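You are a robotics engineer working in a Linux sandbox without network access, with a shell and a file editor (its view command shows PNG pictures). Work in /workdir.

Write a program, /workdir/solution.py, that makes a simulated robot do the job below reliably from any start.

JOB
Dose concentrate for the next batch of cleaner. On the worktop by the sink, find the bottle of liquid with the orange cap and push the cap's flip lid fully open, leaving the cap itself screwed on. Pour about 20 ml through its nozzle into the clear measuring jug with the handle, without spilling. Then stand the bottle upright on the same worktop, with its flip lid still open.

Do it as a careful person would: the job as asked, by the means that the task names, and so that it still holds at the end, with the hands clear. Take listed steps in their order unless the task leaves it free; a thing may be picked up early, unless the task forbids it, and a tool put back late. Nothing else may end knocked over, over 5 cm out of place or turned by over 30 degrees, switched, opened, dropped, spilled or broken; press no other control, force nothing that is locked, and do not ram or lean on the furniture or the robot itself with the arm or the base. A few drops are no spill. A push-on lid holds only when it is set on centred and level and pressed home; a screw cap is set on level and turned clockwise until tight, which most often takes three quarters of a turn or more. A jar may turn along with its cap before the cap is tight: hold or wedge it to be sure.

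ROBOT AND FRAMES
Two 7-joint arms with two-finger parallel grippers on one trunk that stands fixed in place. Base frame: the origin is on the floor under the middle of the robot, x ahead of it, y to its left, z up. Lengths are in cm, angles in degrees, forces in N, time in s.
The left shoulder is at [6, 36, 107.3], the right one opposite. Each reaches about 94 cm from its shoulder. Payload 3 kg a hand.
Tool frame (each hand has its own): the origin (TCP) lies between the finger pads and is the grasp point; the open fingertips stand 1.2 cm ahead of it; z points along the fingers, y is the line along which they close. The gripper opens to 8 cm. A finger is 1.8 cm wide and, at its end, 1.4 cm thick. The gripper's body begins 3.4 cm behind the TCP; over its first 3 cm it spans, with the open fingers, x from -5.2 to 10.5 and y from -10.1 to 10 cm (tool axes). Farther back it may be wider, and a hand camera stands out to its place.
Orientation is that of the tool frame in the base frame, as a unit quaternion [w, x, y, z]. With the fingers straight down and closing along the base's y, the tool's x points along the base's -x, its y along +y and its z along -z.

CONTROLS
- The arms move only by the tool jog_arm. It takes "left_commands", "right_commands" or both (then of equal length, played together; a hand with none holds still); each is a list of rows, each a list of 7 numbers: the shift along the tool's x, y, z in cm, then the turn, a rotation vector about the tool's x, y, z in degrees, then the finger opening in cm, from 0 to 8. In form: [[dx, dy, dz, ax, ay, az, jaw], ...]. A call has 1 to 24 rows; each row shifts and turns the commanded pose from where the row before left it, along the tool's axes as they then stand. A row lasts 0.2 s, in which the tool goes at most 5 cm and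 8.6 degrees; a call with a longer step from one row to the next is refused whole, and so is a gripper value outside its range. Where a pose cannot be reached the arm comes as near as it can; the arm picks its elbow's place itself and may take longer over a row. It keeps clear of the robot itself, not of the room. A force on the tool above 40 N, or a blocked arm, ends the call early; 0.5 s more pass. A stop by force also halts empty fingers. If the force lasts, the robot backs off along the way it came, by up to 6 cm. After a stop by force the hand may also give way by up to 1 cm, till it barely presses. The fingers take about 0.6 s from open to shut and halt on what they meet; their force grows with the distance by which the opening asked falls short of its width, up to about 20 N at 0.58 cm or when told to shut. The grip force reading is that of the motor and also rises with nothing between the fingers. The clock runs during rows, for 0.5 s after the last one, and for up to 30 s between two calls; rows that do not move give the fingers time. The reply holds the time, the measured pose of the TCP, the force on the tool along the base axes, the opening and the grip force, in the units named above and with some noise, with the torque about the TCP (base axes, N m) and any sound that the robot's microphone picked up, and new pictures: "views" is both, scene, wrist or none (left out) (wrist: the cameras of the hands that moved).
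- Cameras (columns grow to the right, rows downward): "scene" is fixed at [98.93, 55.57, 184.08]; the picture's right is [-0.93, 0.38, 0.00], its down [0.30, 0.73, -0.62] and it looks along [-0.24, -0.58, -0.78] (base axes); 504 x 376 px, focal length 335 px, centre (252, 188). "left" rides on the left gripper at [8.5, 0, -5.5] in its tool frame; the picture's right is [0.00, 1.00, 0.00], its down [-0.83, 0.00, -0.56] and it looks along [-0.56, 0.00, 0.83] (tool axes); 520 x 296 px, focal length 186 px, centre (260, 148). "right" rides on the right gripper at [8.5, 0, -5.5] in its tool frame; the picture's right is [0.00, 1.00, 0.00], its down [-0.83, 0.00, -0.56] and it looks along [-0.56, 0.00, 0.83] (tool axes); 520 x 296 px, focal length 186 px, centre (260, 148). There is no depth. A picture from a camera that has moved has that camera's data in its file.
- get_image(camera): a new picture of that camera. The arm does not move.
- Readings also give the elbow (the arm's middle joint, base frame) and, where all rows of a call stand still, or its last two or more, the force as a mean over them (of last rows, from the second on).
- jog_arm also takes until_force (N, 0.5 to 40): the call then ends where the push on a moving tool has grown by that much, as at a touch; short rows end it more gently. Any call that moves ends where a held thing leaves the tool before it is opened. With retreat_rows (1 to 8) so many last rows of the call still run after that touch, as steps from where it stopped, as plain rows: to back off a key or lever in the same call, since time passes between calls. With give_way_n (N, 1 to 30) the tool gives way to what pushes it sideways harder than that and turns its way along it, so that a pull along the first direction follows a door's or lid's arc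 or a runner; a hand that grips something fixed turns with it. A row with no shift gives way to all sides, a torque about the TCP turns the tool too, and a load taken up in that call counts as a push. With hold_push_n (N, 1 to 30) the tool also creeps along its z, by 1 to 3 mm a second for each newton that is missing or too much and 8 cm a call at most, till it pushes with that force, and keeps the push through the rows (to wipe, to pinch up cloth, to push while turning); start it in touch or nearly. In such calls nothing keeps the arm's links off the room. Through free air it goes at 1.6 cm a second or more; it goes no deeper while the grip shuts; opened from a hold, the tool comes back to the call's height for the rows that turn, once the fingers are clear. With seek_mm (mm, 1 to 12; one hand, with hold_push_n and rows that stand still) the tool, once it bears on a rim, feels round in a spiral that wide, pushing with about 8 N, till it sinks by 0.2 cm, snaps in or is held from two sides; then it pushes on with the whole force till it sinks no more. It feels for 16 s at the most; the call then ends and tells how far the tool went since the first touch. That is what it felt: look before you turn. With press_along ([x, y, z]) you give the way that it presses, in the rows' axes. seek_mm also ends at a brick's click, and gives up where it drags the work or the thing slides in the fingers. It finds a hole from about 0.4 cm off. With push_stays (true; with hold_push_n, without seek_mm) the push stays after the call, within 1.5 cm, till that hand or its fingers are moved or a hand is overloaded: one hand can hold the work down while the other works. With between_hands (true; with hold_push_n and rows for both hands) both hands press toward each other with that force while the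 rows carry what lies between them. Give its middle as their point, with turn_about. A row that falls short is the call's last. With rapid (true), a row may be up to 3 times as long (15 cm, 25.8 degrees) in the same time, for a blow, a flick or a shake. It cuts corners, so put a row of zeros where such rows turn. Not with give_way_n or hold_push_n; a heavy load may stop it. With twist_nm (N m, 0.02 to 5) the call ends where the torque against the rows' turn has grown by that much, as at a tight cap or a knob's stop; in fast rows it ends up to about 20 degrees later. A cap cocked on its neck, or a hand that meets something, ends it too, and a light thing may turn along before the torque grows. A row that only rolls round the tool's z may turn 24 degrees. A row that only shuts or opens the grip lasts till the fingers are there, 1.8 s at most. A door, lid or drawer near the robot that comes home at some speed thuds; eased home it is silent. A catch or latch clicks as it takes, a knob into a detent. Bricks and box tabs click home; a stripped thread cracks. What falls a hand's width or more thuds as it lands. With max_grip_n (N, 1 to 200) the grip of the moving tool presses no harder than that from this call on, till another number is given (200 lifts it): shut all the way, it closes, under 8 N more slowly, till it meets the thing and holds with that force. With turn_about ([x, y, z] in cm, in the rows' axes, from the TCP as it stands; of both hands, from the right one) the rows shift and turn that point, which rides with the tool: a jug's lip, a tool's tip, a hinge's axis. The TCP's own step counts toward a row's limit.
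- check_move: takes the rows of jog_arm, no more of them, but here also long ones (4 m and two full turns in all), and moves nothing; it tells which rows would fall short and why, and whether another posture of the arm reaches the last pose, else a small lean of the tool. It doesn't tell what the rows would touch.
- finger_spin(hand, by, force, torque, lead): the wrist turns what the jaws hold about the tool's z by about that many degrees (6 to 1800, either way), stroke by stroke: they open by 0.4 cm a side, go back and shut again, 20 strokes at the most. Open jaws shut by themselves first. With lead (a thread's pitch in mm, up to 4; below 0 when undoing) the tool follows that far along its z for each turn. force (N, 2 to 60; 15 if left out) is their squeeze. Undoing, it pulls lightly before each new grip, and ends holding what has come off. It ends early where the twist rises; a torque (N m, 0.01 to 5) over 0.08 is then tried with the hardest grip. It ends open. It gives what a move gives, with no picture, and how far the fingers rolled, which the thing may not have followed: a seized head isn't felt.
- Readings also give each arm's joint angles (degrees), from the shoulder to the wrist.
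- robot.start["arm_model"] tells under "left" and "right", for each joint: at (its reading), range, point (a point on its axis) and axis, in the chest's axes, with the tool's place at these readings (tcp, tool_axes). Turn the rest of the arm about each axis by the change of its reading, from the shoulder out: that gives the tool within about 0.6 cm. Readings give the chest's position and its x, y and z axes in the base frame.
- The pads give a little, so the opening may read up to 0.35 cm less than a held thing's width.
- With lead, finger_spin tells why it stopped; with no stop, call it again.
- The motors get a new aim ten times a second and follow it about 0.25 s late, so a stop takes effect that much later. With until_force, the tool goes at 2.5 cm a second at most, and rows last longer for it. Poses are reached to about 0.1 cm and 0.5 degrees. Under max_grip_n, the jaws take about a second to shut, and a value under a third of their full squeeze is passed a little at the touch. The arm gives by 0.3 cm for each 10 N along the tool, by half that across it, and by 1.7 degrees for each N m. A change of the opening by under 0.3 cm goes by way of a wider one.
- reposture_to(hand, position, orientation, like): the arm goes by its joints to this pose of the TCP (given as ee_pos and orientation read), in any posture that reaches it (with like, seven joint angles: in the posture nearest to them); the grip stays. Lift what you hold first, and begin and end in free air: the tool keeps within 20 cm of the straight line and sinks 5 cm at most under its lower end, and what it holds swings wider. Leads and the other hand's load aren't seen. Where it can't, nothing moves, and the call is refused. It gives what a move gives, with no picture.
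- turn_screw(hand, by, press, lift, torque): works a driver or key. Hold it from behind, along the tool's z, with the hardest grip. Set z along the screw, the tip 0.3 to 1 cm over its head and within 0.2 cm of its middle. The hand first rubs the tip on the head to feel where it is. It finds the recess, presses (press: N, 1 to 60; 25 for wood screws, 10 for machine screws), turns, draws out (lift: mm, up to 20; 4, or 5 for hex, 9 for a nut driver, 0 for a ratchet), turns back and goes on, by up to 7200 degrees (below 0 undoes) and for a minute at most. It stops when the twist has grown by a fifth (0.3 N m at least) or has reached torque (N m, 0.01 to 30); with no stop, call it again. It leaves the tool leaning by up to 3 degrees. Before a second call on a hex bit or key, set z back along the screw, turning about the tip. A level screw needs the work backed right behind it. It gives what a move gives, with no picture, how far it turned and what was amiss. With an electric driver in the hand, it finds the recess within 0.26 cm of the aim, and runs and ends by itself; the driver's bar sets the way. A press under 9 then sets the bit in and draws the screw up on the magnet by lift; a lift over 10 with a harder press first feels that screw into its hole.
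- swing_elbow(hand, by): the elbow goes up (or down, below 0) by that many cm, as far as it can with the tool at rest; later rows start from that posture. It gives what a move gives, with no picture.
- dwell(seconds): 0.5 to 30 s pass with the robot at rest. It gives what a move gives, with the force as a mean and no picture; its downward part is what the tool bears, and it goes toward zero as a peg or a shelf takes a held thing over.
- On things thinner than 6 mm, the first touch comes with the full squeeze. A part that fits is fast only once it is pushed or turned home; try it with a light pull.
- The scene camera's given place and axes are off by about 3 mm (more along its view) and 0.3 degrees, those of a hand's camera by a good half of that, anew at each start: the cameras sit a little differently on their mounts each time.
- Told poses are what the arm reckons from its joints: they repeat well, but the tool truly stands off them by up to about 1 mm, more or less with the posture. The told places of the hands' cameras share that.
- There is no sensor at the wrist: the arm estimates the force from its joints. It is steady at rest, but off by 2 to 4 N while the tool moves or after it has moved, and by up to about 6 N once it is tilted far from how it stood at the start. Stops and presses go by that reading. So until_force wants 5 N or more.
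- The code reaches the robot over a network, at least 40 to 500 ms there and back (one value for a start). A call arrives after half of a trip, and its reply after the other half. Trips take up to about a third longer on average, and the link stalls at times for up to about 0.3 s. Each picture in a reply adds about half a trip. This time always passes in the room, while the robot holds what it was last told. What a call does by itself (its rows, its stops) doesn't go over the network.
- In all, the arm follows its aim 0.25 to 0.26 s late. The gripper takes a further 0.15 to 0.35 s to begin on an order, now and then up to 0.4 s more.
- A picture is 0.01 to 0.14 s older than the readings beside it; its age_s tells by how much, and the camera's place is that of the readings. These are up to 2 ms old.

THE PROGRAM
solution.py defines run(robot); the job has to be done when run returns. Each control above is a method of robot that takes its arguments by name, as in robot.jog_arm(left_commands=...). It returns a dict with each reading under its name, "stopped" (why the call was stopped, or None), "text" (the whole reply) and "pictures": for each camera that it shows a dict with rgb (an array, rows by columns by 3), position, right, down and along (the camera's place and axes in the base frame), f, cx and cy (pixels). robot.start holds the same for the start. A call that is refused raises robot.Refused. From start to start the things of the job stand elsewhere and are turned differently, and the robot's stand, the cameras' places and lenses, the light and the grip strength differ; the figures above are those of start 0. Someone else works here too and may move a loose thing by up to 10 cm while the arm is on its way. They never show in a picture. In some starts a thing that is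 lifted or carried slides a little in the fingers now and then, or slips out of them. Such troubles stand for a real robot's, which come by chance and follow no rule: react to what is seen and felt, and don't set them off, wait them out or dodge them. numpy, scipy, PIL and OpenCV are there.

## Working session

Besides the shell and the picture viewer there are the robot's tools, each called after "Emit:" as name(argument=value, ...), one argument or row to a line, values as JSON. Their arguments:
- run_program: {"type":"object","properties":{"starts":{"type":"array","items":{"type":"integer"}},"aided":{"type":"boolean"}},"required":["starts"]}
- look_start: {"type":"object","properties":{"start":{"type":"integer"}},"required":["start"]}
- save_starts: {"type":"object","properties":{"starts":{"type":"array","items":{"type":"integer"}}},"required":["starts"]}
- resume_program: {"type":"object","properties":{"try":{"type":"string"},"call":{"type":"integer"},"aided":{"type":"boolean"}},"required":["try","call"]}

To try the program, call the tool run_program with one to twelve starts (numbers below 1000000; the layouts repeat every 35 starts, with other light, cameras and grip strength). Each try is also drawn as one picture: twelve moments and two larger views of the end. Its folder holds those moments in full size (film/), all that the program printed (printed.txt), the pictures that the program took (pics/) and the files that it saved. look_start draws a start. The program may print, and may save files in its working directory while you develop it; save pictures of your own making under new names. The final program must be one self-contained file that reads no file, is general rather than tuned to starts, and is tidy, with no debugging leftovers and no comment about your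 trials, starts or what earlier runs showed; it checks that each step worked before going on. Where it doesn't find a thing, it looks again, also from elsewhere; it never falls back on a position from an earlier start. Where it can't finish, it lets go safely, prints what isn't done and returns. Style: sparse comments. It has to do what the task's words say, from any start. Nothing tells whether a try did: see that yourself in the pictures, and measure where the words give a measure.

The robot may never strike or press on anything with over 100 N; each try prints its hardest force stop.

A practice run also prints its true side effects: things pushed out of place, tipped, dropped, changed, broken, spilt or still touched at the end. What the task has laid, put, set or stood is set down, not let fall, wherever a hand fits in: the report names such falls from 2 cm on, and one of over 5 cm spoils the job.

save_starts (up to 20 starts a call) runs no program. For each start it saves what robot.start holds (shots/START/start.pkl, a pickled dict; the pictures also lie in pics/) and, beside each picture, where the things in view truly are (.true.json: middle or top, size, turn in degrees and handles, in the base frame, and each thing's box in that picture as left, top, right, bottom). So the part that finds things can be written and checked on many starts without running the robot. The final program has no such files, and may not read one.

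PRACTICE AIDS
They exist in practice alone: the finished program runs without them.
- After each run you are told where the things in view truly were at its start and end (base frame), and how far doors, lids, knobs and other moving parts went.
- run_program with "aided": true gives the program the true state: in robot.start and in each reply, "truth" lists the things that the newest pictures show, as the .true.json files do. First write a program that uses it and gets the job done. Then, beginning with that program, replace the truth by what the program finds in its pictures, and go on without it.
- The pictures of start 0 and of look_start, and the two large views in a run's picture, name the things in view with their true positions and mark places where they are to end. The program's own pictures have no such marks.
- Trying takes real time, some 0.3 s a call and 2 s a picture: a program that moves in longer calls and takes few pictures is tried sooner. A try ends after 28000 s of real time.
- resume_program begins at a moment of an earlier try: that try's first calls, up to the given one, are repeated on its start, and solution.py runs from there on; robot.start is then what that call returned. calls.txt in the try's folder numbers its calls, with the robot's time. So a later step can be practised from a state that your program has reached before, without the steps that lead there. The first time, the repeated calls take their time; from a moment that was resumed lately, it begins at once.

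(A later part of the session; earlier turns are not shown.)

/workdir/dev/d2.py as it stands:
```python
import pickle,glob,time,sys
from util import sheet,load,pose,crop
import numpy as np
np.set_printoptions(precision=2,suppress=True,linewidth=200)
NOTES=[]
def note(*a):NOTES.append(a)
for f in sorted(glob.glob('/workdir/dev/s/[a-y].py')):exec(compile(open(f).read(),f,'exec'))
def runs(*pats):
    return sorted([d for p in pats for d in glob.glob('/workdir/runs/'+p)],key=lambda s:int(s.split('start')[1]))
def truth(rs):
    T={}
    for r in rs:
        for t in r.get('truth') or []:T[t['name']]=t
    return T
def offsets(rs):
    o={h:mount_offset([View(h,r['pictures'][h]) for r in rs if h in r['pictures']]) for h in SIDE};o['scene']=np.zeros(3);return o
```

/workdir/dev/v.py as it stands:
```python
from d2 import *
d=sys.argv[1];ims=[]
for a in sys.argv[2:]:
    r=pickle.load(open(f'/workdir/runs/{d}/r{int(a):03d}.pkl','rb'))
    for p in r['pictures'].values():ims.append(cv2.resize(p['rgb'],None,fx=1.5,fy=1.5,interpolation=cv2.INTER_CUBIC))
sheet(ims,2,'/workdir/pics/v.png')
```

```bash
cd /workdir/dev; ls ../runs/016_start9 | tr '\n' ' '; cut -c1-150 ../runs/016_start9/log.txt | grep -v "T orange"; grep -v "T orange" ../runs/015_start9/log.txt | cut -c1-130 | head -30
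```

```text
calls.txt film film.png log.txt pics printed.txt r004.pkl r014.pkl r015.pkl r016.pkl r020.pkl r027.pkl r028.pkl r029.pkl r033.pkl r040.pkl r041.pkl r042.pkl r046.pkl solution.py   > 1 262.8 jog_ l [ 91.   24.2 117.4] q [-27  48  49  69  51  30  71] el 124 F [-0.8, 0.0, -3.1] w 6.32
   T lid 150.0
   T measuring jug [88.4, 18.3, 98.2] yaw -180.0 tilt 0
   T steel pot [99.2, -10.0, 96.5] yaw 0.0 tilt 0
  > 2 264.4 jog_ l [ 90.4  21.4 118.4] q [-30  53  60  70  65  28  68] el 123 F [-0.5, 2.0, -4.2] w 6.32
cap [  0.26  -0.01   7.91 302.08 149.58] 1051.29 0.24
cap [ 90.46  21.15 126.18 250.02 149.59] 1059.43 0.24
level [7.05] 0.09
  > 5 273.1 jog_ l [ 91.8  28.2 111.9] q [ 24  42 -26  77 -10  11  86] el 126 F [0.8, 0.6, -3.9] w 6.32
  > 6 274.7 jog_ l [ 91.4  26.4 114.1] q [ 38  46 -46  77 -26  11  96] el 125 F [1.1, -1.4, -4.4] w 6.32
  > 8 293.1 jog_ l [ 91.5  26.4 114. ] q [ 38  46 -46  77 -25  11  96] el 125 F [0.7, -1.3, -4.0] w 6.36
  > 9 295.4 jog_ l [ 91.5  26.4 114. ] q [ 38  46 -46  77 -25  11  96] el 125 F [2.2, -0.7, -3.3] w 6.32
  > 11 313.6 jog_ l [ 91.4  26.5 114. ] q [ 38  46 -46  77 -26  11  96] el 125 F [0.2, -2.1, -1.7] w 6.36
  > 12 315.9 jog_ l [ 91.4  26.4 114. ] q [ 38  46 -46  77 -26  11  96] el 125 F [0.8, -0.4, -1.3] w 6.32
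  > 17 338.5 jog_ l [ 91.   24.3 117.5] q [-26  48  48  69  53  30  71] el 124 F [-0.7, -1.1, -3.3] w 6.32
  > 18 340.2 jog_ l [ 90.4  21.5 118.4] q [-31  54  60  70  64  28  68] el 123 F [0.3, 2.0, -4.0] w 6.32
cap [  0.26  -0.01   7.91 302.11 149.5 ] 1047.68 0.23
cap [ 90.49  21.14 126.24 250.24 149.12] 1039.13 0.25
level [8.88] 0.32
  > 21 349.1 jog_ l [ 91.9  28.3 111.8] q [ 24  42 -26  77 -11  12  86] el 126 F [1.3, -2.3, -4.9] w 6.32
  > 22 350.7 jog_ l [ 91.6  26.5 114. ] q [ 38  46 -46  76 -26  12  96] el 125 F [1.4, -1.5, -2.4] w 6.32
  > 24 368.9 jog_ l [ 91.6  26.5 114. ] q [ 38  46 -46  76 -26  12  96] el 125 F [1.1, 0.6, -1.7] w 6.32
  > 25 371.3 jog_ l [ 91.5  26.4 114. ] q [ 38  46 -46  76 -26  12  96] el 125 F [-0.2, 1.6, -1.5] w 6.32
  > 30 393.8 jog_ l [ 91.   24.2 117.6] q [-26  48  48  69  51  30  72] el 124 F [-0.4, 0.4, -5.3] w 6.3
  > 31 395.4 jog_ l [ 90.4  21.5 118.4] q [-31  54  61  70  63  28  69] el 123 F [0.7, 0.7, -4.4] w 6.3
cap [  0.27  -0.01   7.9  302.15 149.49] 1040.82 0.25
cap [ 90.52  21.22 126.24 250.08 149.03] 1047.74 0.27
level [9.4] 0.45
  > 34 404.3 jog_ l [ 91.9  28.3 111.9] q [ 24  42 -26  77 -11  11  86] el 126 F [-1.0, 0.4, -4.7] w 6.3
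  > 35 405.9 jog_ l [ 91.4  26.5 114. ] q [ 39  47 -48  77 -23  10  94] el 125 F [-0.4, -0.3, -3.6] w 6.3
  > 37 424.1 jog_ l [ 91.5  26.4 114. ] q [ 39  47 -47  77 -23  11  94] el 125 F [-0.6, 0.3, -1.8] w 6.3
  > 38 426.5 jog_ l [ 91.5  26.4 114. ] q [ 39  47 -47  77 -23  11  94] el 125 F [0.6, 0.6, -1.6] w 6.3
  > 43 449.1 jog_ l [ 91.   24.2 117.5] q [-27  48  49  69  51  29  72] el 124 F [-2.0, -0.2, -5.2] w 6.3
  > 44 450.7 jog_ l [ 90.4  21.4 118.4] q [-30  53  60  70  65  28  68] el 123 F [-1.5, 1.7, -2.5] w 6.3
cap [  0.28  -0.01   7.91 302.15 149.51] 1037.76 0.25
cap [ 90.5   21.13 126.16 250.53 149.11] 1046.59 0.27
level [9.42] 0.82
  > 1 262.8 jog_ l [ 91.   24.2 117.4] q [-27  48  49  69  51  30  71] el 124 F [-0.8, 0.0, -3.1] w 6.32
   T lid 150.0
   T measuring jug [88.4, 18.3, 98.2] yaw -180.0 tilt 0
   T steel pot [99.2, -10.0, 96.5] yaw 0.0 tilt 0
  > 2 264.4 jog_ l [ 90.4  21.4 118.4] q [-30  53  60  70  65  28  68] el 123 F [-0.5, 2.0, -4.2] w 6.32
cap [  0.26  -0.01   7.91 302.08 149.58] 1051.29 0.24
cap [ 90.46  21.15 126.18 250.02 149.59] 1059.43 0.24
level [7.05] 0.09
  > 5 273.2 jog_ l [ 91.8  28.3 111.9] q [ 24  42 -26  77 -10  11  85] el 126 F [0.1, -1.6, -3.9] w 6.32
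  > 6 274.8 jog_ l [ 91.5  26.4 114. ] q [ 38  46 -46  76 -25  12  96] el 125 F [0.1, -0.3, -3.4] w 6.32
  > 7 277.2 jog_ l [ 91.4  26.4 114. ] q [ 38  46 -46  77 -26  11  96] el 125 F [1.8, -0.8, -1.0] w 6.36
  > 8 279.5 jog_ l [ 91.5  26.4 114. ] q [ 38  46 -46  77 -25  11  96] el 125 F [0.3, 0.8, -2.1] w 6.32
  > 9 285.3 jog_ l [ 91.   24.2 117.6] q [-26  48  48  69  52  30  71] el 124 F [-2.3, 0.3, -3.0] w 6.32
  > 10 287.1 jog_ l [ 90.4  21.4 118.3] q [-31  54  61  70  63  28  68] el 123 F [-1.2, 3.3, -3.0] w 6.32
cap [  0.26  -0.01   7.91 302.07 149.61] 1055.64 0.26
cap [ 90.49  21.13 126.18 249.73 149.65] 1056.77 0.26
level [7.45] 0.17
  > 13 296.1 jog_ l [ 91.9  28.4 111.9] q [ 24  42 -26  77 -11  11  86] el 126 F [1.8, -1.1, -3.0] w 6.32
  > 14 297.8 jog_ l [ 91.5  26.5 114.1] q [ 39  47 -48  77 -23  11  95] el 125 F [-0.1, -1.9, -2.4] w 6.32
  > 15 300.1 jog_ l [ 91.5  26.4 114.1] q [ 39  47 -48  77 -23  11  94] el 125 F [0.9, -1.3, -4.5] w 6.36
  > 16 302.5 jog_ l [ 91.4  26.5 114. ] q [ 39  47 -48  77 -23  11  94] el 125 F [0.4, 1.1, -2.0] w 6.32
  > 17 308.1 jog_ l [ 91.   24.2 117.5] q [-27  49  49  69  50  30  72] el 124 F [1.0, -1.4, -3.0] w 6.32
  > 18 309.6 jog_ l [ 90.5  21.4 118.4] q [-31  54  60  70  64  28  68] el 123 F [-0.7, 3.0, -3.8] w 6.32
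cap [  0.26  -0.01   7.9  302.08 149.61] 1055.73 0.26
cap [ 90.51  21.09 126.22 250.21 149.2 ] 1045.27 0.26
level [7.84] 0.27
  > 21 318.5 jog_ l [ 91.9  28.3 111.8] q [ 24  42 -26  77 -11  11  86] el 126 F [-0.9, -1.7, -1.6] w 6.32
  > 22 320.1 jog_ l [ 91.4  26.4 114.1] q [ 38  46 -47  77 -26  11  97] el 125 F [0.7, 2.2, -3.6] w 6.32
  > 23 322.4 jog_ l [ 91.5  26.4 114. ] q [ 38  46 -47  77 -26  11  96] el 125 F [-0.3, -0.2, -2.8] w 6.34
  > 24 324.8 jog_ l [ 91.5  26.4 114. ] q [ 38  46 -46  76 -26  11  96] el 125 F [1.5, 0.1, -2.0] w 6.32
```

```bash
cd /workdir/dev && python v.py 016_start9 4 20 33 46 15 16
```

```text
(no output)
```

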